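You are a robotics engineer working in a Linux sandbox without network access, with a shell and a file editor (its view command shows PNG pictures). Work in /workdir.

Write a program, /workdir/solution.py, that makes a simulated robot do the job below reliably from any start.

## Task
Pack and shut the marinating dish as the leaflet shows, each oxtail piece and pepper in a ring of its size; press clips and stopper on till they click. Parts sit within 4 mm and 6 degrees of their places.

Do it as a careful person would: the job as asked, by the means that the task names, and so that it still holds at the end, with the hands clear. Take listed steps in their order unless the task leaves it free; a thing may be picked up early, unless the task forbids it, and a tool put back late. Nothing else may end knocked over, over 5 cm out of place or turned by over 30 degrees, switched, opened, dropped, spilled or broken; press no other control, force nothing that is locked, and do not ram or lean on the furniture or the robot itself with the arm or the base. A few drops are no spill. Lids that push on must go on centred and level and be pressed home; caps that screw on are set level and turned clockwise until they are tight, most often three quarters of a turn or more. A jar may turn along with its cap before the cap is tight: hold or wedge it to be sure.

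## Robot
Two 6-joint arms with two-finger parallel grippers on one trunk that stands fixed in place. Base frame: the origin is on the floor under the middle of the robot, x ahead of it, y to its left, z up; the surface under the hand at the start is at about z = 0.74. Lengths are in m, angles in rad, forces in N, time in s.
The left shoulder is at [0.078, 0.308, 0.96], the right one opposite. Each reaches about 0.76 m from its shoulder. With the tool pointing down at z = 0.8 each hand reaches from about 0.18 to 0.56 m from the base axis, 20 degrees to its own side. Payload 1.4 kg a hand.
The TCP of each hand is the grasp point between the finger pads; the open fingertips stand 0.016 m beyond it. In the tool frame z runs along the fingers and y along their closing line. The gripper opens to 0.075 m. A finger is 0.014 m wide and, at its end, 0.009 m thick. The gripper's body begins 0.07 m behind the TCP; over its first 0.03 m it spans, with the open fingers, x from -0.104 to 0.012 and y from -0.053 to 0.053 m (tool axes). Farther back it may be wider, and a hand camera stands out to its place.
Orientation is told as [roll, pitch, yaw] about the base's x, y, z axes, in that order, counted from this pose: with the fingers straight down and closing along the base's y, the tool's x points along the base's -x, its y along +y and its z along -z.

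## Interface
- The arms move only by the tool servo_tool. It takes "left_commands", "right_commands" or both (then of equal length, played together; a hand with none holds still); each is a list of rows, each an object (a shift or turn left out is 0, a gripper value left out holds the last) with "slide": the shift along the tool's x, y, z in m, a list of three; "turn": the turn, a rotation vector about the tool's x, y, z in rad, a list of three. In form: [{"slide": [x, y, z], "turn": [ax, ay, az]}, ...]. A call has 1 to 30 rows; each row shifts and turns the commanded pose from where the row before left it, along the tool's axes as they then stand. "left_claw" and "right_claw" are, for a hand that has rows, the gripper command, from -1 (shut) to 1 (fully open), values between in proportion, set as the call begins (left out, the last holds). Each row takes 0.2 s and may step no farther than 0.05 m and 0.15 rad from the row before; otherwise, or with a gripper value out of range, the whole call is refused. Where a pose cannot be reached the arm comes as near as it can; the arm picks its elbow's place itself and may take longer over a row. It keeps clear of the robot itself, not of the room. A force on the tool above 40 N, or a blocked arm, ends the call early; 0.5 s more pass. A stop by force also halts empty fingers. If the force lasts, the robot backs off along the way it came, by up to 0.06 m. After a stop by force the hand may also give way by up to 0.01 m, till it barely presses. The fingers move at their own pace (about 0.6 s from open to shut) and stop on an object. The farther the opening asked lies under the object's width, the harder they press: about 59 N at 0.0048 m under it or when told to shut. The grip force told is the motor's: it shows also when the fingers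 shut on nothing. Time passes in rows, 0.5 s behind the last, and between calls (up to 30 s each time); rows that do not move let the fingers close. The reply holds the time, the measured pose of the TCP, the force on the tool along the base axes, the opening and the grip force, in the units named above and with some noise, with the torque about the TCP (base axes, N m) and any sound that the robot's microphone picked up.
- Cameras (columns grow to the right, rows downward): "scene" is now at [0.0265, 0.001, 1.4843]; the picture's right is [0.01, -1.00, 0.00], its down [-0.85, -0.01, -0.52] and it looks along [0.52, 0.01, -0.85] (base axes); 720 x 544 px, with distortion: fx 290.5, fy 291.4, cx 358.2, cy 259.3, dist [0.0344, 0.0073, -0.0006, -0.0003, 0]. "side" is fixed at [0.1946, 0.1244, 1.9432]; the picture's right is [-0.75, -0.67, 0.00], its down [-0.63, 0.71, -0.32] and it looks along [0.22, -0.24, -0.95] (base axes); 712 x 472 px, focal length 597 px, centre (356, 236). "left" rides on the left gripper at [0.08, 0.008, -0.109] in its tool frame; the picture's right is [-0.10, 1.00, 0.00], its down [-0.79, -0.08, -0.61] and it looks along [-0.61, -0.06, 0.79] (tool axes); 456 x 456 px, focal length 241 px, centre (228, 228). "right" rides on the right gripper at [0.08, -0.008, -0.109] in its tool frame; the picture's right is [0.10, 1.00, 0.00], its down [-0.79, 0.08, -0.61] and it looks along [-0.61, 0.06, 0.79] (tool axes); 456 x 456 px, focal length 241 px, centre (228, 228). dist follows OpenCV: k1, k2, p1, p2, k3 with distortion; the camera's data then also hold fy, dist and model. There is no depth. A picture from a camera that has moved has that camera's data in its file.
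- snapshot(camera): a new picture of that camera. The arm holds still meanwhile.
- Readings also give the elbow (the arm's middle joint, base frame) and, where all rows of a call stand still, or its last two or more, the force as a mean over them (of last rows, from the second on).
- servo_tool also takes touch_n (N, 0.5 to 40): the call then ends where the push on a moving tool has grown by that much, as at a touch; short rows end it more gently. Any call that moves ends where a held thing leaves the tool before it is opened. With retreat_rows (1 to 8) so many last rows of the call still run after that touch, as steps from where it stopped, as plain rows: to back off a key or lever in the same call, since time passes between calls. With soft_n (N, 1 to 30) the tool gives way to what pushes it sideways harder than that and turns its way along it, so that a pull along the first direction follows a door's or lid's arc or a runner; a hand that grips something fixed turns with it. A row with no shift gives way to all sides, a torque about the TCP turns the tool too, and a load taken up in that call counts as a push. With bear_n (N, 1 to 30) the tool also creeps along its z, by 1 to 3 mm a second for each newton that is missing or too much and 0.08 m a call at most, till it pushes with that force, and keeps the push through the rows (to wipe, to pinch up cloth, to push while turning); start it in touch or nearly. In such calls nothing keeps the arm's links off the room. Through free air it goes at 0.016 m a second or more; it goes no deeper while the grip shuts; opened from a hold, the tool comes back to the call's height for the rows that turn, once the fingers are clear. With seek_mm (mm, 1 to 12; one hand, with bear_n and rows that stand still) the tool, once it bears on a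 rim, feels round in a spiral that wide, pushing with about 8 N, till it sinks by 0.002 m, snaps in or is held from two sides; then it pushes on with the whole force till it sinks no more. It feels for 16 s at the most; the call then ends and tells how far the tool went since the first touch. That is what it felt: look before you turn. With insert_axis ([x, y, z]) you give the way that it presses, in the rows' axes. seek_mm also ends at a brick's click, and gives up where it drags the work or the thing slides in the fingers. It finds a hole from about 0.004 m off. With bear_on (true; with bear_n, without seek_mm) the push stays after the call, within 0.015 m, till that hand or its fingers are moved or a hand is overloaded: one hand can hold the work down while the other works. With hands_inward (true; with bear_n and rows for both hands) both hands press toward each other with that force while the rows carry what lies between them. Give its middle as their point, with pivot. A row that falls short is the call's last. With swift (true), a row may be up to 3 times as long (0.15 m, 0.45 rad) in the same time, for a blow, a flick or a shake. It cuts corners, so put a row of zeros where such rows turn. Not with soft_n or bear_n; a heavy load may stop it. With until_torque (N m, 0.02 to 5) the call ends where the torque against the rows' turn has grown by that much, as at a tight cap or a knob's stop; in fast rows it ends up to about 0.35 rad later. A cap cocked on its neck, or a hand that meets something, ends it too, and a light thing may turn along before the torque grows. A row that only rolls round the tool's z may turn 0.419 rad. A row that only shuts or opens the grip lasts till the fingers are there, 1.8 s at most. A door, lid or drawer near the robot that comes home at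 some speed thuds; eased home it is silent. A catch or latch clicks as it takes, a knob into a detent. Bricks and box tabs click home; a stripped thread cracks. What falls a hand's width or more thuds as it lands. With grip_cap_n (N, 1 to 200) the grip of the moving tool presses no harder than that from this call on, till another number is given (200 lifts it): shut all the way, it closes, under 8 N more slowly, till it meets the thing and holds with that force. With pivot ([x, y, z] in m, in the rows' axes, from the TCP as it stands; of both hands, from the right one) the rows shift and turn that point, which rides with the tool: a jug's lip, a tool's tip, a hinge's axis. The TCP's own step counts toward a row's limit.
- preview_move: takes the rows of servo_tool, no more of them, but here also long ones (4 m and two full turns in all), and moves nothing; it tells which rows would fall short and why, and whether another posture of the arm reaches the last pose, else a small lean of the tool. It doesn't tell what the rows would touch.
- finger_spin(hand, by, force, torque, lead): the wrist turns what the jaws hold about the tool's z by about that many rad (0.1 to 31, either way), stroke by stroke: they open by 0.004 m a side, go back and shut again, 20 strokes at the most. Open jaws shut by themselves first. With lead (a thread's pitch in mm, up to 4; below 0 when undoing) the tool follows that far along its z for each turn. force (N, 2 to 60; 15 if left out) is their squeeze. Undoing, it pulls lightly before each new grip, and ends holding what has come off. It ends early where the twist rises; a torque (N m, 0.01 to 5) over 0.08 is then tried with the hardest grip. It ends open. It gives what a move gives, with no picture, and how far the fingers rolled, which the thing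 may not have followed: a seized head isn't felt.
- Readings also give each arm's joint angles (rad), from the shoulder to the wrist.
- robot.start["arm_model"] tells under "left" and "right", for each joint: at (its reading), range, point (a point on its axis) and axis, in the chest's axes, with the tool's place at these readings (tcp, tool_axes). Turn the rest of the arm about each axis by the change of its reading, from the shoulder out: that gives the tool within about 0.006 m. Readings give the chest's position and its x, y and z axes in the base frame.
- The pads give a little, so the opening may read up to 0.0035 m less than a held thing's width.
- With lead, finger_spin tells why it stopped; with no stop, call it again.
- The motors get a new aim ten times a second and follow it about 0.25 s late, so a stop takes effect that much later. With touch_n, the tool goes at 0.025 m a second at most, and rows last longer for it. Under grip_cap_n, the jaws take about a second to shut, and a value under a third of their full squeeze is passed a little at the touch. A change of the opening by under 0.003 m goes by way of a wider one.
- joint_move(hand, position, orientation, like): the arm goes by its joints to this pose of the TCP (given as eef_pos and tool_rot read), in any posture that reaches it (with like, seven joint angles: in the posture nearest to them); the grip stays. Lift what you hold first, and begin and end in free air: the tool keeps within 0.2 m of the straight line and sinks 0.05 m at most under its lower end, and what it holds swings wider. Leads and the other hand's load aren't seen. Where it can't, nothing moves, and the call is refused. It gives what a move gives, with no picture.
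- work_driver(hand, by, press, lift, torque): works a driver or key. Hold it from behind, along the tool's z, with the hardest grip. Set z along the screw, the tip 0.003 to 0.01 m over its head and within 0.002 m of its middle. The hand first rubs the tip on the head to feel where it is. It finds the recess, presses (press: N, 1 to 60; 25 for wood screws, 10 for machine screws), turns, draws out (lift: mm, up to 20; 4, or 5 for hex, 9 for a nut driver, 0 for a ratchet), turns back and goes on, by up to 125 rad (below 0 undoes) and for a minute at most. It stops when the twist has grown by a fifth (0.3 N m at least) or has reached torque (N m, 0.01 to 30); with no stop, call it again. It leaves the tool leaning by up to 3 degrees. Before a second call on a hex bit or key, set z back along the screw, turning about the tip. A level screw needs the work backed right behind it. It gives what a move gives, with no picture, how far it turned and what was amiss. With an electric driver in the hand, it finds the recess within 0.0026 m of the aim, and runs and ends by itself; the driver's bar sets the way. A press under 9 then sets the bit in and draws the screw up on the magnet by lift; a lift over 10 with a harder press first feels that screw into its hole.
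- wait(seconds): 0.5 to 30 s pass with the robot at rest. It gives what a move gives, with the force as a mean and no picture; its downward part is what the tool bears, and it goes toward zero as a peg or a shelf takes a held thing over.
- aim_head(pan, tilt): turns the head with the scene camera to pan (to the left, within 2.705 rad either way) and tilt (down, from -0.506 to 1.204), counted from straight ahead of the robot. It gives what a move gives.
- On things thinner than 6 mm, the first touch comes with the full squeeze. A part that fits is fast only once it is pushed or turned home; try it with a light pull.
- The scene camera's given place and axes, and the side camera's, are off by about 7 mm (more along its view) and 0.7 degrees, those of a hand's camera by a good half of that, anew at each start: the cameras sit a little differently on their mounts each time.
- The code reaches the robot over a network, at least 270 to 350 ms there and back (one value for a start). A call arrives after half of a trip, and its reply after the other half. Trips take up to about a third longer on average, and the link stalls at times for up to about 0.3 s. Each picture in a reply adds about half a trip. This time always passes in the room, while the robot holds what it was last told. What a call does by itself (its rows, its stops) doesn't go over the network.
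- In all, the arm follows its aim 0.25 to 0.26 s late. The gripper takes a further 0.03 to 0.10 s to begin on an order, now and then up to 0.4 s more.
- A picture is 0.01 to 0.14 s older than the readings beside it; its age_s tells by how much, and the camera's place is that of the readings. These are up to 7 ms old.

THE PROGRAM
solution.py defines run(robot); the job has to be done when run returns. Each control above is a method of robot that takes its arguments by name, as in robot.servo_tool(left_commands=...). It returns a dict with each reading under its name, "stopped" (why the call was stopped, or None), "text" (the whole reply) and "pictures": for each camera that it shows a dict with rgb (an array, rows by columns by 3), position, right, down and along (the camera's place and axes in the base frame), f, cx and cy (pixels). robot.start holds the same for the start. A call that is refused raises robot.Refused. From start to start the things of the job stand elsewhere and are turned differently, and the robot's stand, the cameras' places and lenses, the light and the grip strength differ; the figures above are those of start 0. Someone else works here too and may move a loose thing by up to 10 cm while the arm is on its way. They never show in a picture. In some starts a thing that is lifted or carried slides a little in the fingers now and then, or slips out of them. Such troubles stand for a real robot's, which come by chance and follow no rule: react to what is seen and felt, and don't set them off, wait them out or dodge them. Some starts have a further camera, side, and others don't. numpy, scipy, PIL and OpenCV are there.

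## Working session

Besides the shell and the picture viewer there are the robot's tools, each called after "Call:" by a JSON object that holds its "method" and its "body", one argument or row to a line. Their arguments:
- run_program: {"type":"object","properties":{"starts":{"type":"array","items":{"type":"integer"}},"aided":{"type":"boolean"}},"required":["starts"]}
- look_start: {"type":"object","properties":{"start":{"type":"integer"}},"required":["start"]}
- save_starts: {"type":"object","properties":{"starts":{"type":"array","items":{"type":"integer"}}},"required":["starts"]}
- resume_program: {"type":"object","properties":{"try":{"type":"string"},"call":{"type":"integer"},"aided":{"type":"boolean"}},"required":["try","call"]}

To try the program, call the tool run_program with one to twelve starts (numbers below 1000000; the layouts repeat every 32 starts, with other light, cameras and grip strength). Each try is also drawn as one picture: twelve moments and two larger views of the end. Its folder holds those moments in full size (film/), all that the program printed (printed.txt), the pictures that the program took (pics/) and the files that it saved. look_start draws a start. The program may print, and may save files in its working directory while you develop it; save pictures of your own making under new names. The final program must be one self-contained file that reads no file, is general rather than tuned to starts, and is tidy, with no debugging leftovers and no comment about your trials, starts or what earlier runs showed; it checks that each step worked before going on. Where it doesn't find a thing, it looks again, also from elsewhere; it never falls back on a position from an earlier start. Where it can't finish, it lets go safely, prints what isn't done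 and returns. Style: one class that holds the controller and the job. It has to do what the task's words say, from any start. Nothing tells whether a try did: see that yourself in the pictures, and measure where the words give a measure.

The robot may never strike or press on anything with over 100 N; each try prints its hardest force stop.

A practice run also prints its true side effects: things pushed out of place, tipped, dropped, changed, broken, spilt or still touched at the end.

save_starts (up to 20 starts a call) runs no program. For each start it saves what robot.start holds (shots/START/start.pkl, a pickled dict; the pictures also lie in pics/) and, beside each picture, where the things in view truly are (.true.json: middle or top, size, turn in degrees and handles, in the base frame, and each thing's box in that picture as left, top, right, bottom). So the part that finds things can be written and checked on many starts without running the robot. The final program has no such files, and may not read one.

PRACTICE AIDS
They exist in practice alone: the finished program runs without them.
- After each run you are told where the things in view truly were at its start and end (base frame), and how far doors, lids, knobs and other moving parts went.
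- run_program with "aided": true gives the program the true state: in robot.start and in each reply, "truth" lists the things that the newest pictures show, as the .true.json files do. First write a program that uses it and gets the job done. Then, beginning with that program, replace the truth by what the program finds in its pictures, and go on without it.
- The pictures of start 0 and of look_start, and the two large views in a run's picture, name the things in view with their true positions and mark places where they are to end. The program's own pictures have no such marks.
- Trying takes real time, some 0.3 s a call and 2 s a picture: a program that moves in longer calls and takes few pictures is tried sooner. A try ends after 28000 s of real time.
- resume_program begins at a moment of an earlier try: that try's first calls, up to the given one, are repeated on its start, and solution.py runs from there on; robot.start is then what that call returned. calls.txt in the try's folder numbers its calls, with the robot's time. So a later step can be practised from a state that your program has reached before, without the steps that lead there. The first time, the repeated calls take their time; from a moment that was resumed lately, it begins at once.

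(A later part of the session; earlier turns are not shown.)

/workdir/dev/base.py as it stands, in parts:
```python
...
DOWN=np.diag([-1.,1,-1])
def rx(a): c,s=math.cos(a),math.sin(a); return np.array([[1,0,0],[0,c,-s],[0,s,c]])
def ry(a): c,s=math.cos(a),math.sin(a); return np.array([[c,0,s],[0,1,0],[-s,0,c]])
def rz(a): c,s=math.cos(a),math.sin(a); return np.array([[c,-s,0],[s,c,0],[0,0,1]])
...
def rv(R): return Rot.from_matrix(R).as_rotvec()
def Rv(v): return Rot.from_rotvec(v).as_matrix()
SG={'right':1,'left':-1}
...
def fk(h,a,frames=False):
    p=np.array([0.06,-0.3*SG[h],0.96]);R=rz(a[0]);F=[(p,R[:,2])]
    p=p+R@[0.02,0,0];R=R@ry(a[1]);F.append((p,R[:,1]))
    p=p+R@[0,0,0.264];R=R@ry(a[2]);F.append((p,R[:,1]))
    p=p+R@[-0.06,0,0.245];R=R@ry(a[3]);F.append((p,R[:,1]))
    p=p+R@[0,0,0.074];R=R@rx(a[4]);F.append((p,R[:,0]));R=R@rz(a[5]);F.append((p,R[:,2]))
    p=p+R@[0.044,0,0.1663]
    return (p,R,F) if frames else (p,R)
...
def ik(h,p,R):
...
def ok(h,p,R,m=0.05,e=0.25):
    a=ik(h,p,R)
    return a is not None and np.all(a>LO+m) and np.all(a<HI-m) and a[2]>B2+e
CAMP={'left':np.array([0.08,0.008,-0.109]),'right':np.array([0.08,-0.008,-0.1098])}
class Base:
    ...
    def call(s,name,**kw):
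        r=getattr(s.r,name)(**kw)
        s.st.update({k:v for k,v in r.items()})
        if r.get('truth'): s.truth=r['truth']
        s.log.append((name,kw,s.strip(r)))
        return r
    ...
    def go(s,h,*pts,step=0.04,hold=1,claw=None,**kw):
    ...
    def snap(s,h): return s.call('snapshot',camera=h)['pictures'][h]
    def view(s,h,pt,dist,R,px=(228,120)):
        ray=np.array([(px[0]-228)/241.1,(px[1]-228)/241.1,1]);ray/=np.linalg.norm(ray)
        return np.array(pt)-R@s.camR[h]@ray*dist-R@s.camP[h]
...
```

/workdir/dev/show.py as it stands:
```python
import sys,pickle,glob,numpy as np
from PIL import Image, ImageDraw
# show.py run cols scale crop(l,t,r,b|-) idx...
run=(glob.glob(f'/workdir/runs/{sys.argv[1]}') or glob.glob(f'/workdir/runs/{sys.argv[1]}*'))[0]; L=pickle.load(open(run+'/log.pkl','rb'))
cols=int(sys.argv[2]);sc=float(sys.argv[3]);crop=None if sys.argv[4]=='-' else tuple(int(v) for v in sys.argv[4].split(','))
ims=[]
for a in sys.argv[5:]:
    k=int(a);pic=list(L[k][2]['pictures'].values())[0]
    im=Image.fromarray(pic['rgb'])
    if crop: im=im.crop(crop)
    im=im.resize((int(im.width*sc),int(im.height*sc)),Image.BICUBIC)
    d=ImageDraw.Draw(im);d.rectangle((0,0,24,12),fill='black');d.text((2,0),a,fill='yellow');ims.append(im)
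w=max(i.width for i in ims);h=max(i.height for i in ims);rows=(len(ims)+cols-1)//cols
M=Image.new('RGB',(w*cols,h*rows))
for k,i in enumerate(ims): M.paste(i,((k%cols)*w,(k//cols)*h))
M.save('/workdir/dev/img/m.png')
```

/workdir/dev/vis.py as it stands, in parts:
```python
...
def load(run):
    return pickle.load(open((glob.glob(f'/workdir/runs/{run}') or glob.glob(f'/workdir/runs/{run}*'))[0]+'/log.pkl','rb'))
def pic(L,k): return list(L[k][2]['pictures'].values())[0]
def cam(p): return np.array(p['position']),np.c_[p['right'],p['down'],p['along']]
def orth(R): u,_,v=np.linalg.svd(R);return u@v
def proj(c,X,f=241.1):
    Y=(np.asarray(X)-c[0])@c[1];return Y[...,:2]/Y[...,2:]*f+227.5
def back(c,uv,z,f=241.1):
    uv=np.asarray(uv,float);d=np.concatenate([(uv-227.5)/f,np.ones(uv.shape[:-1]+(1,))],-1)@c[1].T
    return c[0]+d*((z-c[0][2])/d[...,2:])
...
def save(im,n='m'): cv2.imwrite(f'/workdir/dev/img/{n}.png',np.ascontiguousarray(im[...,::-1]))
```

```bash
cd /workdir/dev; cat > t5.py <<'E'
from vis import *
import sys
out=pickle.load(open('cal007.pkl','rb'))
MASS=[(1,0.5,1.5),(2,0.5,1.0),(3,0.5,0.4),(5,0.4,0.9)]
def grav(h,a):
    p,R,F=fk(h,a,True);pts=[f[0] for f in F]+[p];tau=np.zeros(6)
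    for j,fr,m in MASS:
        c=pts[j]+(pts[j+1]-pts[j])*fr if j<5 else pts[5]+R[:,2]*0.06
        for i in range(j+1): tau[i]+=np.cross(c-F[i][0],[0,0,-9.81*m])@F[i][1]
    return tau
for run,D0 in out.items():
  for h in ('left','right'):
    D=[d for d in D0 if d['h']==h]
    for d in D:
        d['tau']=grav(h,d['q']);p,R,F=fk(h,d['q'],True);d['mp']=R.T@(d['given'][0]-p);d['mR']=R.T@orth(d['given'][1])
        d['Jw']=np.array([f[1] for f in F]).T;d['Jv']=np.array([np.cross(f[1],p-f[0]) for f in F]).T
    mp=np.mean([d['mp'] for d in D],0);mR=orth(np.mean([d['mR'] for d in D],0))
    for d in D:
        d['R']=orth(d['given'][1])@mR.T;d['p']=d['given'][0]-d['R']@mp
    def pred(x,d,mode):
        a=x[:6].copy()
        if 'f' in mode: a+=x[12:18]*d['tau']
        if 'd' in mode: a+=x[24:30]*np.sign(d['q']-d['qp'])
        R=Rv(d['Jw']@a)@d['R']
        b=a.copy()
        if 'T' in mode: b[3:]-=x[3:6]
        if 'i' in mode: b+=x[18:24]
        p=d['p']+d['Jv']@b
        if 'B' in mode: p=p+x[30:33]
        return p+R@(mp+x[6:9]),R@Rv(x[9:12])@mR
    print(run,h,len(D))
    for mode in ('B','T','TB','i','Td','Tdf','idf'):
        def res(x):
            o=[(proj(pred(x,d,mode),d['X'])-d['uv']).ravel()/np.sqrt(len(d['X'])/8) for d in D]
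            return np.r_[np.concatenate(o),x[:30]*3,x[30:]*300]
        r=least_squares(res,np.zeros(33));x=r.x
        e=np.array([(back(pred(x,d,mode),d['uv'],0.746)-d['X']).mean(0)[:2] for d in D])*1000
        px=np.sqrt(np.mean([((proj(pred(x,d,mode),d['X'])-d['uv'])**2).mean() for d in D]))
        print('  ',mode.ljust(3),'px %.2f'%px,e.std(0).round(2),'off',np.degrees(x[:6]).round(1),'mount',(x[6:9]*1000).round(1),np.degrees(x[9:12]).round(1),(x[30:]*1000).round(1) if 'B' in mode else '',np.degrees(x[18:24]).round(1) if 'i' in mode else '')
        if mode=='Tdf': print('      flex',np.degrees(x[12:18]).round(2),'dir',np.degrees(x[24:30]).round(2))
E
python3 t5.py
```

```text
007_start12 left 42
   B   px 0.83 [0.59 0.7 ] off [-0.2  1.   0.7  2.5  2.8  9.7] mount [  1.9 -31.   -9.9] [ -0.2  -0.2 -14. ] [20.8 11.5  4.8] 
   T   px 2.09 [1.72 1.72] off [  1.5  -0.6   1.6   2.6   2.1 -19.3] mount [ 0.2 18.7 -6.9] [-0.3  0.  16.1]  
   TB  px 1.37 [1.03 1.04] off [-0.7  0.7  2.   1.6  3.9 20.1] mount [ -2.  -41.1  -7.7] [ -0.5   0.  -25. ] [17.2 11.6  9.8] 
   i   px 1.91 [1.26 1.81] off [  2.6   0.7   1.3   1.4   0.7 -58.6] mount [-24.8  58.9  -5.2] [ 0.  -0.2 56.4]  [-0.4 -1.  -0.5 -0.3  1.7 77. ]
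   Td  px 1.87 [1.58 1.47] off [  1.6  -0.1   1.3   2.5   2.4 -14.4] mount [ 2.1 12.2 -8.5] [-0.3 -0.1 11.3]  
   Tdf px 1.74 [1.27 1.53] off [ 1.6  0.4 -1.   1.6  3.2 18.8] mount [  1.1 -37.1  -7.7] [ -0.4  -0.5 -22. ]  
      flex [-0.   -0.05  0.49  0.06 -0.65  0.  ] dir [-0.21  0.03 -0.02  0.03 -0.12  0.02]
   idf px 1.60 [1.09 1.48] off [ 1.7  1.3 -0.3  1.5  2.5  7.2] mount [ 5.7 -6.5 -8. ] [  0.   -0.3 -10.3]  [  0.5   0.3  -1.2   0.5  -0.4 -22.6]
007_start12 right 32
   B   px 0.96 [0.63 0.72] off [ 0.1  1.2  0.1  2.3  0.4 -4.4] mount [1.5 8.9 0.2] [ 0.4 -0.5  3.5] [11.5  2.   4.1] 
   T   px 1.35 [0.94 1.17] off [-0.7  0.3  0.5  2.4  0.6 -9.4] mount [ 3.6 12.6  3.1] [ 0.4 -0.6  8.1]  
   TB  px 1.09 [0.75 0.82] off [ 0.   1.6  0.7  1.6  1.3 14.7] mount [ -2.4 -21.7   2.1] [  0.2  -0.7 -15.6] [ 8.  -1.4 10.8] 
   i   px 1.30 [0.93 1.14] off [-1.2  1.   0.9  1.1  0.3 -9.8] mount [3.9 8.3 3.5] [ 0.4 -0.6  8. ]  [ 0.9 -0.7 -0.8 -0.6  0.8 15. ]
   Td  px 0.84 [0.58 0.68] off [ -0.7   0.5   0.3   2.4  -0.  -27.4] mount [-2.5 37.8  2.3] [ 0.4 -0.4 26.1]  
   Tdf px 0.77 [0.47 0.6 ] off [-0.7  0.4  0.1  2.3  0.6 -7.9] mount [3.3 9.2 1.8] [ 0.1 -0.6  6.6]  
      flex [-0.    0.03  0.01  0.19 -1.08  0.  ] dir [-0.15 -0.04  0.01 -0.01 -0.14 -0.1 ]
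   idf px 0.74 [0.43 0.6 ] off [-0.3  1.1  0.8  1.1  0.6 -8. ] mount [ 1.7 19.3  2.9] [ 0.1 -0.5  7. ]  [-0.3 -0.5 -0.8 -0.6 -0.3 -4.4]
007_start44 left 44
   B   px 0.88 [0.54 0.84] off [0.4 0.8 0.7 2.7 2.9 6.5] mount [  3.2 -22.6 -13. ] [  0.1  -0.2 -10.3] [19.  10.1  3.4] 
   T   px 1.94 [1.49 1.7 ] off [  1.8  -0.8   1.6   3.3   2.3 -26.5] mount [-1.6 29.4 -8.1] [-0.1 -0.4 23.6]  
   TB  px 1.32 [0.92 1.05] off [ -0.1   0.6   1.9   3.    2.5 -19.5] mount [  2.   17.4 -10.8] [-0.2 -0.4 15.2] [15.1 10.1  8.8] 
   i   px 1.78 [1.11 1.73] off [  2.7   0.7   1.6   1.6   0.7 -69.4] mount [-27.1  65.2  -5.8] [ 0.4 -0.1 67.4]  [ -0.2  -1.4  -0.5  -0.5   1.8 101.8]
   Td  px 1.74 [1.34 1.5 ] off [  1.8  -0.4   1.4   3.1   2.6 -13.3] mount [ 5.4 10.5 -8.9] [-0.1 -0.6 10.4]  
   Tdf px 1.48 [0.97 1.37] off [   1.6    2.    -1.9    2.8   -3.  -127.7] mount [-133.3   61.5  -16.4] [  1.4  -0.1 124.8]  
      flex [-0.   -0.11  0.59 -1.34 -8.32 -0.  ] dir [-0.17 -0.09 -0.04  0.09 -0.23 -0.06]
   idf px 1.44 [0.81 1.47] off [  2.3   1.9  -0.1   1.8   0.1 -72.5] mount [-53.2  74.2 -12.2] [ 0.7 -0.3 70. ]  [-0.3  0.2 -1.8  0.1  1.  74.2]
007_start44 right 42
   B   px 0.81 [0.59 0.66] off [ 0.3  0.8  0.5  2.2  0.4 -6.4] mount [-11.2  10.1   4.8] [-0.1  0.2  5.1] [16.   0.7  1.7] 
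   T   px 1.61 [1.1  1.57] off [ -0.8   0.2   0.8   1.4   1.1 -10.6] mount [-10.4   7.2   8.9] [-0.6  0.6  8.4]  
   TB  px 1.00 [0.79 0.74] off [  0.2   0.9   1.4   1.6  -0.  -21.3] mount [-11.6  23.3   6.1] [-0.   0.2 19.8] [13.3 -1.7  6.9] 
   i   px 1.52 [1.04 1.47] off [ -0.7   1.    1.8   0.4  -0.2 -41.6] mount [-29.8  56.3   8.2] [-0.4  0.2 39.6]  [ 0.2 -1.1 -0.3 -1.7  1.5 22.3]
   Td  px 1.14 [0.89 1.06] off [-1.   0.5  0.4  1.7  0.9  3.5] mount [-10.3 -10.1   9.3] [-0.6  0.2 -5.8]  
   Tdf px 0.97 [0.63 0.89] off [ -1.    2.7  -0.7   2.5   0.4 -11.1] mount [-7.4  7.9  4.3] [-0.7 -0.   8.8]  
      flex [ 0.   -0.1  -0.   -0.   -2.72  0.  ] dir [-0.18 -0.04 -0.03 -0.03 -0.16 -0.08]
   idf px 0.92 [0.59 0.86] off [-1.2  2.9  0.3  1.5  0.4  2.3] mount [ -9.9 -18.3   3.1] [-0.5  0.  -4.9]  [ 0.6  0.8 -1.8 -0.6  0.9 10.8]
007_start4 left 43
   B   px 1.43 [1.15 1.07] off [ -0.2   2.3  -1.4   4.4  -1.5 -13.6] mount [-11.2  31.1  -1.8] [ 0.1 -0.3 13.7] [15.4 -0.3 10.9] 
   T   px 2.16 [1.75 1.57] off [ 0.9  0.6 -0.2  4.8  2.1 69.1] mount [-40.9 -78.6  -0.6] [ -0.5  -0.5 -68.4]  
   TB  px 1.85 [1.57 1.2 ] off [-0.2  3.  -0.4  3.5 -0.2 13.9] mount [ -1.6 -15.5   0.8] [ -0.1  -0.3 -13.9] [ 7.7  7.2 21.2] 
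   i   px 1.84 [1.48 1.51] off [ 0.7  1.   0.6  1.9 -0.9 -8.4] mount [-12.   49.5   4. ] [-0.1  0.1  9.1]  [ -0.2  -0.8  -1.2   0.2  -0.7 -38. ]
   Td  px 1.67 [1.44 1.24] off [ 0.9  1.  -0.4  4.4  2.  68.9] mount [-40.1 -76.7  -2.1] [ -0.1  -0.4 -68.1]  
   Tdf px 1.42 [1.   1.14] off [ 0.9  1.9 -1.4  4.7  2.3 62.1] mount [-32.1 -71.9  -5.6] [ -0.3  -0.6 -61.3]  
      flex [ 0.    0.02  0.01  0.39 -4.36 -0.  ] dir [-0.17 -0.07 -0.03  0.05 -0.09  0.07]
   idf px 1.22 [0.85 1.09] off [ 0.4  2.2  0.7  2.4 -1.  -8.1] mount [-8.1 32.9  1.2] [-0.1 -0.3  8.6]  [  0.2  -0.4  -1.9  -0.2  -0.2 -17.2]
007_start4 right 10
   B   px 0.92 [0.35 0.61] off [ 0.2  0.9  0.2 -0.1 -0.3 -9.2] mount [-2.5 17.5 -4.1] [-0.4  0.4  8.5] [ 8.  -1.8  3.3] 
   T   px 1.09 [0.63 0.64] off [-0.2  0.4 -0.1  0.1 -0.   4.3] mount [-5.6 -8.7 -0.2] [-0.5  1.2 -5.4]  
   TB  px 0.92 [0.34 0.6 ] off [ 0.2  0.9  0.1  0.1 -0.5 -7.9] mount [-1.2  9.2 -4.2] [-0.3  0.3  7.2] [ 7.5 -0.9  2.7] 
   i   px 0.84 [0.35 0.5 ] off [  1.6   1.1   0.6   0.1  -0.  -16.5] mount [-10.5  54.7  -2.1] [-0.3 -0.  17.1]  [ -1.9  -0.3  -0.8  -1.3  -0.1 -26.1]
   Td  px 0.84 [0.36 0.52] off [-0.2  0.7 -0.2 -0.3  0.1  3.3] mount [-4.2 -4.2 -2.4] [ 0.4  0.9 -4.6]  
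   Tdf px 0.72 [0.24 0.49] off [-0.1  1.1 -2.   2.1 -0.2 -5.4] mount [ 1.6  5.3 -4.6] [0.5 0.1 4.2]  
      flex [-0.   -0.07  0.59 -3.7   1.98  0.  ] dir [-0.02  0.07 -0.14 -0.52 -0.01 -0.06]
   idf px 0.71 [0.24 0.5 ] off [-0.4  1.3 -0.4  0.8 -0.2 -2.5] mount [ 1.4 -1.7 -4.6] [0.7 0.2 1.2]  [ 0.3  0.1 -1.6 -0.4  0.2  5.8]
```

```bash
cd /workdir; python3 - <<'E'
import pickle,numpy as np,cv2
import sys; sys.path.insert(0,'dev')
from vis import *
ims=[]
for s in range(0,32,2):
    p=pickle.load(open(f'shots/{s+(s//2)%2}/start.pkl','rb'))['pictures']['scene']
    g=np.mgrid[0.85:0.1:-0.0035,0.75:-0.9:-0.0035];X=np.stack([g[0],g[1],0*g[0]+0.745],-1)
    uv=(proj(cam(p),X,p['f'])-227.5+[p['cx'],p['cy']]).astype(np.float32)
    im=cv2.remap(p['rgb'],uv[...,0],uv[...,1],cv2.INTER_LINEAR);cv2.putText(im,str(s+(s//2)%2),(2,14),0,0.5,(255,255,0));ims.append(im)
ims=ims[:15]
save(np.vstack([np.hstack(ims[i:i+3]) for i in range(0,15,3)]))
E
```

```text
(no output)
```

View /workdir/dev/img/m.png

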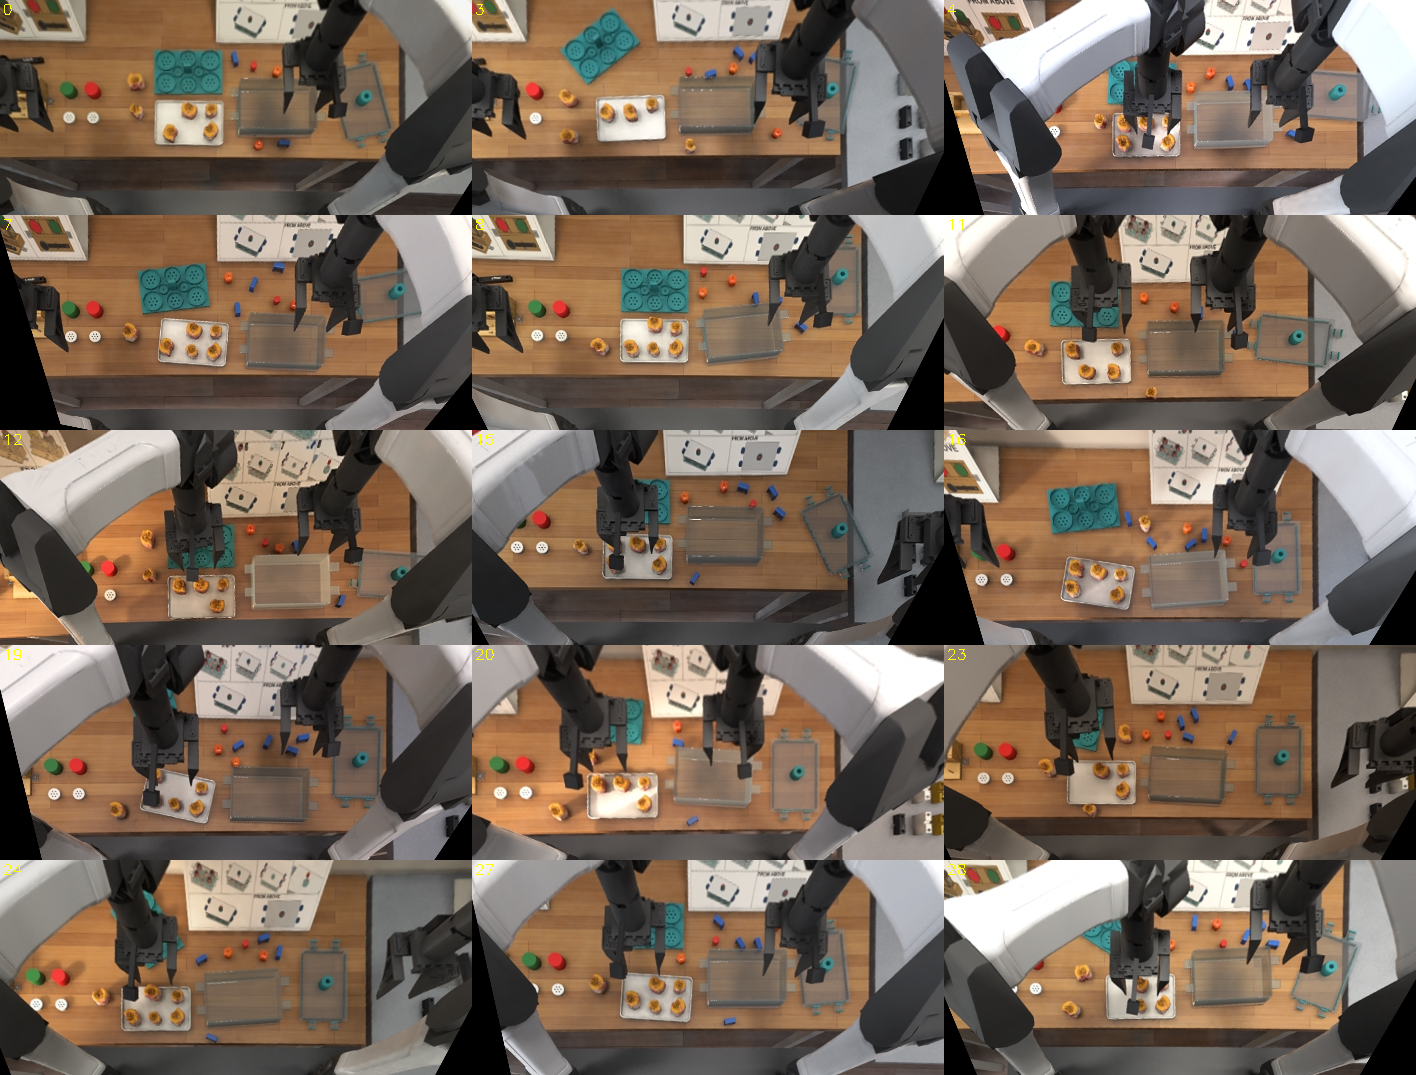

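```bash
cd /workdir; cat > solution.py <<'E'
import sys; sys.path.insert(0,'/workdir/dev')
from base import *
def run(robot):
    b=Base(robot)
    P=np.array([0.36,-0.13,0.88])
    b.go('right',(P,DOWN))
    # left camera looks along -y
    for R in (rz(-np.pi/2)@ry(-1.15)@DOWN,):
        p=b.view('left',P+[0.01,0,0.05],0.30,R,(228,130));print(p,ik('left',p,R))
        b.go('left',((0.36,0.15,0.95),rz(-0.8)@ry(-0.6)@DOWN),(p,R),hold=2)
    for yaw,claws in ((0,(1,-1)),(np.pi/2,(1,0,-1)),(-np.pi/2,(1,-1)),(0.8,(1,))):
        for c in claws:
            b.go('right',(P,rz(yaw)@DOWN),claw=c,hold=5);b.snap('left');print(len(b.log)-1,yaw,c)
    b.go('right',(P,DOWN))
    for c in (1,0.5,0,-0.5,-1):
        r=b.go('right',(P,DOWN),claw=c,hold=5);b.snap('right');print(len(b.log)-1,c,r['right_finger_gap'],r['right_finger_force'])
    # small steps
    for ax in range(3):
        p=P.copy();o=[]
        for d in (1,1,1,1,1,1,-1,-1,-1,-1,-1,-1):
            p[ax]+=d*0.001;r=b.go('right',(p,DOWN),hold=0);o.append(((np.array(r['right_eef_pos'])-P)[ax]*1000).round(1).item())
        print(ax,o)
    for d in ([0.04,0,0],[-0.04,0,0],[0,0.04,0],[0,-0.04,0],[0,0,0.04],[0,0,-0.04]):
        b.go('right',(P+d,DOWN));r=b.go('right',(P,DOWN),hold=0);e=(np.array(r['right_eef_pos'])-P)*1000
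        r2=b.call('wait',seconds=1);print(d,e,(np.array(r2['right_eef_pos'])-P)*1000,r2['right_tool_rot'],r2['right_contact_force'])
    b.save()
E
```

```text
(no output)
```

Call:
{"method": "run_program", "body": {
  "starts": [2]
}}

```text
start 2: the program ran to its end; ended at 123 s after 83 calls; force stops 0; side effects: none; picture: runs/008_start2/film.png
truly, at the start (base frame, m): marinating dish middle [0.355, -0.15, 0.77], turned -90.0 degrees; marinating rack middle [0.5, 0.141, 0.761], turned -90.0 degrees; large curried oxtail piece middle [0.478, 0.339, 0.757], turned -71.0 degrees; large curried oxtail piece middle [0.344, 0.139, 0.761], turned -7.0 degrees; large curried oxtail piece middle [0.271, 0.069, 0.761], turned 60.0 degrees; large curried oxtail piece middle [0.392, 0.359, 0.757], turned 179.0 degrees; small curried oxtail piece middle [0.272, 0.146, 0.761], turned -74.0 degrees; small curried oxtail piece middle [0.339, 0.064, 0.761], turned -7.0 degrees; scotch bonnet pepper middle [0.561, -0.179, 0.756], turned 148.0 degrees; scotch bonnet pepper middle [0.564, -0.06, 0.756], turned 12.0 degrees; marinating lid middle [0.39, -0.519, 0.757], turned -17.0 degrees; lid clip middle [0.516, -0.363, 0.751], turned 4.0 degrees; lid clip middle [0.238, -0.129, 0.751], turned -100.0 degrees; lid clip middle [0.443, -0.349, 0.751], turned 141.0 degrees; lid clip middle [0.485, -0.057, 0.751], turned 123.0 degrees; vent stopper middle [0.534, -0.113, 0.752], turned 74.0 degrees
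truly, at the end (base frame, m): marinating dish middle [0.355, -0.15, 0.77], turned -90.0 degrees; marinating rack middle [0.5, 0.141, 0.761], turned -90.0 degrees; large curried oxtail piece middle [0.478, 0.339, 0.757], turned -71.0 degrees; large curried oxtail piece middle [0.344, 0.139, 0.761], turned -7.0 degrees; large curried oxtail piece middle [0.271, 0.069, 0.761], turned 60.0 degrees; large curried oxtail piece middle [0.392, 0.359, 0.757], turned 179.0 degrees; small curried oxtail piece middle [0.272, 0.146, 0.761], turned -74.0 degrees; small curried oxtail piece middle [0.339, 0.064, 0.761], turned -7.0 degrees; scotch bonnet pepper middle [0.564, -0.06, 0.756], turned 12.0 degrees; marinating lid middle [0.39, -0.519, 0.757], turned -17.0 degrees; lid clip middle [0.516, -0.363, 0.751], turned 4.0 degrees; lid clip middle [0.238, -0.129, 0.751], turned -100.0 degrees; lid clip middle [0.443, -0.349, 0.751], turned 141.0 degrees; lid clip middle [0.485, -0.057, 0.751], turned 123.0 degrees; vent stopper middle [0.534, -0.113, 0.752], turned 74.0 degrees; butcher tray middle [0.31, 0.142, 0.747], turned -94.0 degrees
[0.3704 0.0346 1.0027] [-0.4009  0.0859  1.9508  0.3878  0.998   0.7669]
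4 0 1
6 0 -1
8 1.5707963267948966 1
10 1.5707963267948966 0
12 1.5707963267948966 -1
14 -1.5707963267948966 1
16 -1.5707963267948966 -1
18 0.8 1
21 1 0.0745 0.1
23 0.5 0.0563 0.0
25 0 0.0377 0.1
27 -0.5 0.0183 0.0
29 -1 0.0 43.9
0 [0.7, 0.4, 1.2, 3.9, 4.2, 6.1, 6.1, 6.1, 3.4, 1.9, 1.0, -0.2]
1 [0.3, 0.7, 0.9, 2.4, 3.7, 4.7, 4.4, 4.0, 3.3, 2.7, 2.4, 1.0]
2 [-1.6, -1.0, 0.1, 0.5, 1.3, 2.0, 1.5, 1.6, 1.5, 1.7, 0.6, -0.1]
[0.04, 0, 0] [ 0.  -1.2 -1.2] [-0.5 -1.6 -1.5] [-0.004, 0.01, 0.002] [1.6, 0.7, 0.6]
[-0.04, 0, 0] [0.5 0.2 1.3] [0.9 0.5 1.4] [0.005, -0.008, 0.002] [-1.8, -0.6, 0.3]
[0, 0.04, 0] [-0.6  0.2 -0.8] [-1.   0.1 -1. ] [-0.003, 0.011, 0.0] [2.3, 0.7, 0.0]
[0, -0.04, 0] [ 0.3 -0.5  0.9] [ 0.4 -0.5  1. ] [0.005, -0.007, 0.002] [-0.3, -0.8, 0.3]
[0, 0, 0.04] [ 0.6 -1.2  2.4] [ 0.3 -1.2  2.5] [0.002, 0.0, 0.002] [-0.1, 0.1, 1.1]
[0, 0, -0.04] [-0.6 -0.4 -2.5] [-0.1 -0.3 -2.5] [0.0, 0.005, 0.002] [-0.9, 1.2, -0.7]
```

```bash
cd /workdir; python3 dev/show.py 008 4 1.7 120,20,340,240 4 6 8 10 12 14 16 18;  cp dev/img/m.png dev/img/m1.png; python3 dev/show.py 008 3 1.1 0,170,456,400 21 25 29; python3 -c "
from PIL import Image
a=Image.open('dev/img/m1.png').rotate(0);b=Image.open('dev/img/m.png');M=Image.new('RGB',(max(a.width,b.width),a.height+b.height));M.paste(a,(0,0));M.paste(b,(0,a.height));M=M.point(lambda v:255*(v/255)**0.6);M.save('dev/img/m.png')"
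```

```text
(no output)
```

View /workdir/dev/img/m.png

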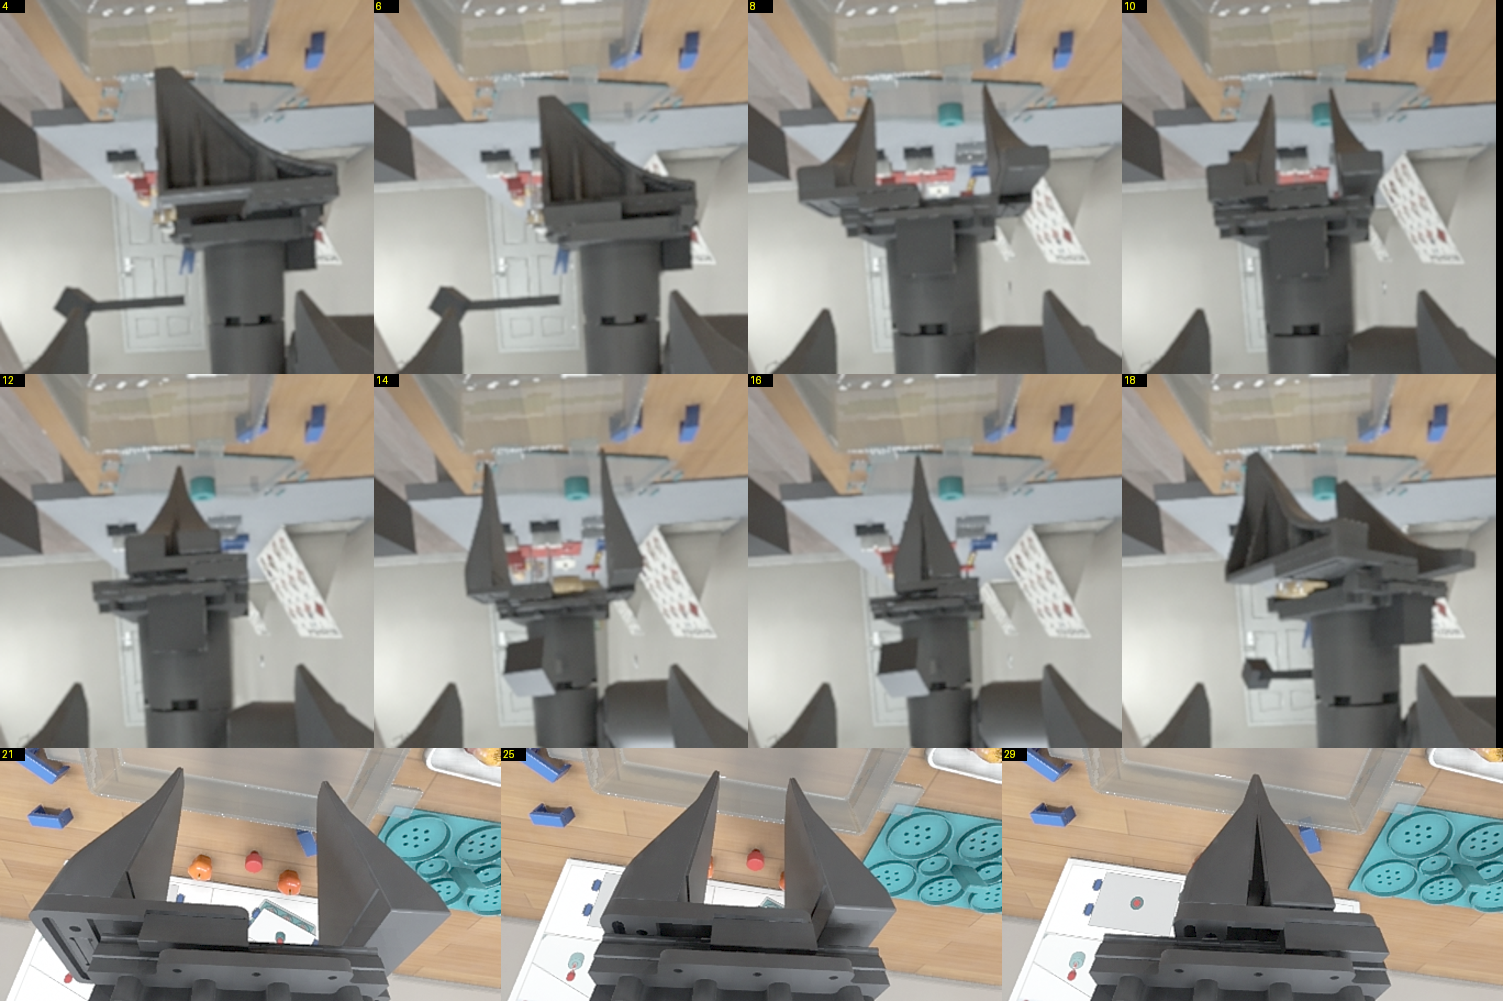

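```bash
cd /workdir/dev; python3 - <<'E'
s=open('t5.py').read()
a=s.index("    def pred(x,d,mode)")
s=s[:a]+'''    def pred(x,d,mode):
        a=x[:6].copy()
        if 'f' in mode: a+=x[12:18]*d['tau']
        if 'd' in mode: a+=x[24:30]*np.sign(d['q']-d['qp'])
        if 'g' in mode: a+=x[18:24]*(d['q']-[0,0.7,1.2,1,0,0])
        p0,R0=fk(h,d['q']);p1,R1=fk(h,d['q']+a)
        R=R1@R0.T@d['R'];p=d['p']+p1-p0+x[30:33]
        s=np.array([0.06,-0.3*SG[h],0.96])
        if 't' in mode: T=Rv([x[33],x[34],0]);p=s+T@(p-s);R=T@R
        if 's' in mode: p=s+(p-s)*(1+x[35])
        return p+R@(mp+x[6:9]),R@Rv(x[9:12])@mR
    print(run,h,len(D))
    for mode in ('','d','df','dt','ds','dg','dfts'):
        def res(x):
            o=[(proj(pred(x,d,mode),d['X'])-d['uv']).ravel()/np.sqrt(len(d['X'])/8) for d in D]
            return np.r_[np.concatenate(o),x[:6]*10,x[6:9]*100,x[9:12]*100,x[12:30]*30,x[30:]*30]
        r=least_squares(res,np.zeros(36));x=r.x
        e=np.array([(back(pred(x,d,mode),d['uv'],0.746)-d['X']).mean(0)[:2] for d in D])*1000
        px=np.sqrt(np.mean([((proj(pred(x,d,mode),d['X'])-d['uv'])**2).mean() for d in D]))
        print('  ',mode.ljust(4),'px %.2f'%px,e.std(0).round(1),np.degrees(x[:6]).round(1),(x[6:9]*1000).round(0),(x[30:33]*1000).round(0),*[np.degrees(x[sl]).round(2) for m,sl in (('f',np.s_[13:17]),('t',np.s_[33:35])) if m in mode],(x[35]*100).round(1) if 's' in mode else '',(x[18:24]*100).round(1) if 'g' in mode else '',np.degrees(x[24:30]).round(2) if mode=='d' else '')
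'''
s=s.replace("for h in ('left','right'):","for h in (('left','right') if run=='007_start44' else ('left',) if run=='007_start4' else ()):")
open('t5.py','w').write(s)
E
python3 t5.py
cat > /workdir/solution.py <<'E'
import sys; sys.path.insert(0,'/workdir/dev')
from base import *
def run(robot):
    b=Base(robot); T=list(b.truth); rng=np.random.default_rng(2)
    def th(n): return [t for t in T if n in t['name']]
    b.go('left',((0.2,0.5,0.97),DOWN)); b.go('right',((0.2,-0.5,0.97),DOWN)); b.snap('scene')
    h='right'
    for c in (1,0,1):
        b.go(h,b.cmd[h],claw=c,hold=4);b.snap(h)
    def tour(c,N,spread,d0,d1,zmin,name,tilt=-0.7):
        n=0;tries=0;c=np.array(c)
        while n<N and tries<6000:
            tries+=1
            az=math.atan2(c[1]+0.3*SG[h],c[0]-0.06)
            R=rz(az)@rx(rng.uniform(-0.3,0.3))@ry(rng.uniform(tilt,0.4))@rz(rng.uniform(-1.8,1.8))@DOWN
            p=b.view(h,c+np.r_[rng.uniform(-spread,spread,2),0],rng.uniform(d0,d1),R,(rng.uniform(170,290),rng.uniform(70,150)))
            if p[2]<zmin or (p+R@CAMP[h])[2]<zmin+0.03 or (p+R@[-0.104,0,-0.055])[2]<zmin or p[0]>0.52 or np.hypot(p[0]-0.06,p[1]+0.3)<0.2 or not ok(h,p,R,0.1,0.35): continue
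            p0,R0=b.cmd[h];v=rv(R0.T@R)
            if np.linalg.norm(v)>1.5+tries/3000: continue
            if not all(ok(h,p0+(p-p0)*t,R0@Rv(v*t),0.03,0.1) for t in np.linspace(0.1,1,10)): continue
            mid=[(np.r_[p0[:2],max(p0[2],0.85)],R0),(np.r_[p[:2],max(p[2],0.85)],R)] if min(p[2],p0[2])<0.835 else []
            b.go(h,*mid,(p,R),hold=2);b.snap(h);n+=1;tries=0;b.log[-1][1]['what']=name
    tour(th('marinating lid')[0]['centre'],20,0.1,0.17,0.3,0.81,'lid')
    for t in th('clip'): tour(t['centre'],4,0,0.16,0.22,0.80,'clip',-0.8)
    tour(th('stopper')[0]['centre'],6,0,0.16,0.22,0.80,'stopper',-0.8)
    for t in th('pepper'): tour(t['centre'],4,0,0.16,0.22,0.81,'pepper',-0.8)
    tour(th('dish')[0]['centre'],20,0.08,0.18,0.32,0.84,'dish')
    tour(th('rack')[0]['centre'],10,0.02,0.18,0.28,0.83,'rack')
    for t in th('oxtail'):
        if t['centre'][1]<0.1: tour(t['centre'],8,0,0.17,0.22,0.82,t['name'])
    b.save()
E
```

```text
007_start44 left 44
        px 0.86 [0.5 0.8] [ 0.3  0.9  0.6  2.8  2.7 -3.8] [  4.   0. -13.] [19. 10.  3.]   
   d    px 0.61 [0.4 0.5] [ 0.4  1.1  0.2  2.9  2.7 -3.7] [  4.  -0. -13.] [18. 10.  3.]   [-0.13 -0.05 -0.01 -0.01 -0.08 -0.05]
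   df   px 0.54 [0.3 0.4] [ 0.4 -0.1  0.6  2.7  2.6 -3.7] [  4.   0. -10.] [18. 10.  3.] [ 0.06 -0.02  0.7   0.92]   
   dt   px 0.50 [0.4 0.4] [ 0.5  1.8 -0.   3.   2.7 -3.7] [  4.   0. -14.] [13.  8. -4.] [ 0.18 -1.51]   
   ds   px 0.59 [0.4 0.5] [ 0.4  0.8  0.4  2.8  2.7 -3.7] [  4.  -0. -13.] [20.  9.  0.] -0.6  
   dg   px 0.55 [0.4 0.4] [ 0.3  0.4  0.4  3.1  2.6 -3.7] [  4.   0. -12.] [18. 10. -1.]  [-0.2  0.  -0.6 -1.  -0.   0.2] 
   dfts px 0.43 [0.3 0.4] [ 0.5  1.   0.2  2.8  2.7 -3.8] [ 4.  1. -9.] [13.  8. -1.] [ 0.03 -0.04  0.79  0.99] [ 0.34 -1.27] -0.2  
007_start44 right 42
        px 0.81 [0.6 0.7] [ 0.3  0.8  0.4  2.3  0.5 -1.4] [-11.   1.   5.] [16.  1.  1.]   
   d    px 0.45 [0.3 0.3] [ 0.2  0.7  0.   2.5  0.4 -1.5] [-11.   0.   5.] [15. -0. -2.]   [-0.11 -0.01  0.   -0.01 -0.03 -0.04]
   df   px 0.44 [0.3 0.3] [ 0.2 -0.   0.3  2.6  0.4 -1.5] [-11.   0.   3.] [15.  0. -6.] [ 0.03 -0.01 -0.07 -0.55]   
   dt   px 0.38 [0.3 0.3] [ 0.1  1.3 -0.1  2.4  0.3 -1.4] [-11.  -0.   4.] [11.  1. -6.] [ 0.07 -1.17]   
   ds   px 0.45 [0.3 0.3] [ 0.2  0.5  0.1  2.4  0.4 -1.5] [-11.   0.   5.] [16.  0. -3.] -0.4  
   dg   px 0.44 [0.3 0.3] [ 0.3  0.4  0.1  2.5  0.4 -1.5] [-11.   0.   4.] [15. -1. -5.]  [-0.3  0.1 -0.2 -0.1  0.1 -0. ] 
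   dfts px 0.37 [0.3 0.3] [ 0.1  1.2 -0.2  2.4  0.3 -1.4] [-11.  -0.   5.] [11.  1. -6.] [-0.    0.05 -0.   -0.04] [-0.03 -1.09] -0.1  
007_start4 left 43
        px 1.41 [1.1 1. ] [-0.2  2.5 -1.6  4.6 -1.   0.1] [-4.  4. -2.] [17.  0. 11.]   
   d    px 1.10 [1.  0.7] [ 0.1  2.5 -1.7  4.4 -0.9  0.4] [-4.  3. -3.] [14. -1.  9.]   [-0.13 -0.08 -0.05  0.02 -0.03  0.04]
   df   px 0.99 [0.9 0.7] [ 0.1  1.1 -0.3  4.8 -0.8  0.4] [-4.  2.  1.] [14. -0.  5.] [ 0.07 -0.4   1.38  0.63]   
   dt   px 1.01 [1.  0.7] [-0.   4.4 -2.2  4.6 -0.9  0.2] [-6.  3. -4.] [ 9.  0. -4.] [-0.63 -2.62]   
   ds   px 1.08 [1.  0.7] [ 0.   1.9 -1.5  4.2 -1.   0.4] [-4.  3. -2.] [17. -2.  4.] -1.0  
   dg   px 0.97 [0.8 0.7] [-0.3  1.7 -3.9  6.4 -0.8  0.3] [-5.  2. -2.] [11.  2. -6.]  [-1.4  1.6  0.9 -0.8 -0.1  0.1] 
   dfts px 0.90 [0.8 0.6] [ 0.   7.3 -2.5  4.4 -0.7  0.2] [-6.  3.  3.] [4. 3. 5.] [-0.08 -0.24  1.46  2.43] [-1.   -3.62] 0.2  
```

Call:
{"method": "run_program", "body": {
  "starts": [6],
  "aided": true
}}

```text
start 6: the program ran to its end; ended at 360 s after 233 calls; force stops 0; side effects: none; picture: runs/009_start6/film.png
truly, at the start (base frame, m): marinating dish middle [0.355, -0.25, 0.77], turned -90.0 degrees; marinating rack middle [0.497, 0.153, 0.761], turned 92.0 degrees; large curried oxtail piece middle [0.362, 0.137, 0.761], turned 27.0 degrees; large curried oxtail piece middle [0.256, 0.194, 0.757], turned 107.0 degrees; large curried oxtail piece middle [0.286, -0.025, 0.761], turned 64.0 degrees; large curried oxtail piece middle [0.475, -0.028, 0.757], turned -128.0 degrees; small curried oxtail piece middle [0.282, 0.051, 0.761], turned -70.0 degrees; small curried oxtail piece middle [0.354, -0.026, 0.761], turned -3.0 degrees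; scotch bonnet pepper middle [0.561, -0.039, 0.756], turned 34.0 degrees; scotch bonnet pepper middle [0.512, -0.099, 0.756], turned 124.0 degrees; marinating lid middle [0.404, -0.621, 0.757], turned 50.0 degrees; lid clip middle [0.496, -0.199, 0.751], turned 0.0 degrees; lid clip middle [0.228, -0.164, 0.751], turned 50.0 degrees; lid clip middle [0.561, -0.406, 0.751], turned -166.0 degrees; lid clip middle [0.251, -0.273, 0.751], turned 3.0 degrees; vent stopper middle [0.556, -0.228, 0.752], turned -165.0 degrees
truly, at the end (base frame, m): marinating dish middle [0.391, -0.293, 0.77], turned -91.0 degrees; marinating rack middle [0.497, 0.153, 0.761], turned 92.0 degrees; large curried oxtail piece middle [0.362, 0.137, 0.761], turned 27.0 degrees; large curried oxtail piece middle [0.256, 0.194, 0.757], turned 107.0 degrees; large curried oxtail piece middle [0.286, -0.025, 0.761], turned 64.0 degrees; large curried oxtail piece middle [0.475, -0.028, 0.757], turned -128.0 degrees; small curried oxtail piece middle [0.282, 0.051, 0.761], turned -70.0 degrees; small curried oxtail piece middle [0.354, -0.026, 0.761], turned -3.0 degrees; scotch bonnet pepper middle [0.561, -0.039, 0.756], turned 34.0 degrees; scotch bonnet pepper middle [0.512, -0.099, 0.756], turned 124.0 degrees; marinating lid middle [0.404, -0.621, 0.757], turned 50.0 degrees; lid clip middle [0.496, -0.199, 0.751], turned 0.0 degrees; lid clip middle [0.228, -0.164, 0.751], turned 50.0 degrees; lid clip middle [0.561, -0.406, 0.751], turned -166.0 degrees; lid clip middle [0.251, -0.273, 0.751], turned 3.0 degrees; vent stopper middle [0.556, -0.228, 0.752], turned -165.0 degrees
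STOP None ["right hand out of reach, approached as far as the arm can: row 8 (row 8: the arm would meet the robot's body; short by 0.004 m and 0.017 rad)"]
STOP None ["right hand out of reach, approached as far as the arm can: row 5 (row 5: the arm would meet the robot's body; short by 0.005 m and 0.087 rad)"]
STOP None ["right hand out of reach, approached as far as the arm can: row 1 (row 1: the arm would meet the robot's body; short by 0.003 m and 0.0 rad)"]
```

```bash
cd /workdir/dev; cat > t6.py <<'E'
from vis import *
for run in ('009','007_start12'):
  L=load(run);last={};st={}
  for k,(n,kw,r) in enumerate(L):
    st.update(r)
    for t in r.get('truth',[]):
        if 'marinating' in t['name']:
            if t['name'] in last and np.linalg.norm(np.array(last[t['name']][0])-t['centre'])>0.003: print(run,k,kw.get('what'),t['name'],last[t['name']],t['centre'],st['time_s'],st['right_eef_pos'],st['left_eef_pos'])
            last[t['name']]=(t['centre'],k)
L=load('009')
by={}
for k,(n,kw,r) in enumerate(L):
    if n=='snapshot': by.setdefault(kw.get('what'),[]).append(k)
print(by)
E
python3 t6.py
```

```text
009 68 None marinating dish ([0.355, -0.25, 0.77], 67) [0.39, -0.294, 0.77] 105.8 [0.5251, -0.3295, 0.8162] [0.1978, 0.5014, 0.9689]
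007_start12 6 None marinating rack ([0.449, 0.05, 0.761], 5) [0.45, 0.08, 0.761] 10.3 [0.2483, -0.4215, 0.9511] [0.4585, 0.0719, 0.8453]
{None: [3, 5, 7, 9], 'lid': [11, 13, 15, 17, 19, 21, 23, 25, 27, 29, 31, 33, 35, 37, 39, 41, 43, 45, 47, 49], 'clip': [51, 53, 55, 57, 59, 61, 63, 65, 67, 69, 71, 73, 75, 77, 79, 81], 'stopper': [83, 85, 87, 89, 91, 93], 'pepper': [95, 97, 99, 101, 103, 105, 107, 109], 'dish': [111, 113, 115, 117, 119, 121, 123, 125, 127, 129, 131, 133, 135, 137, 139, 141, 143, 145, 147, 149], 'rack': [151, 153, 155, 157, 159, 161, 163, 165, 167, 169], 'large curried oxtail piece': [171, 173, 175, 177, 179, 181, 183, 185, 187, 189, 191, 193, 195, 197, 199, 201], 'small curried oxtail piece': [203, 205, 207, 209, 211, 213, 215, 217, 219, 221, 223, 225, 227, 229, 231, 233]}
```

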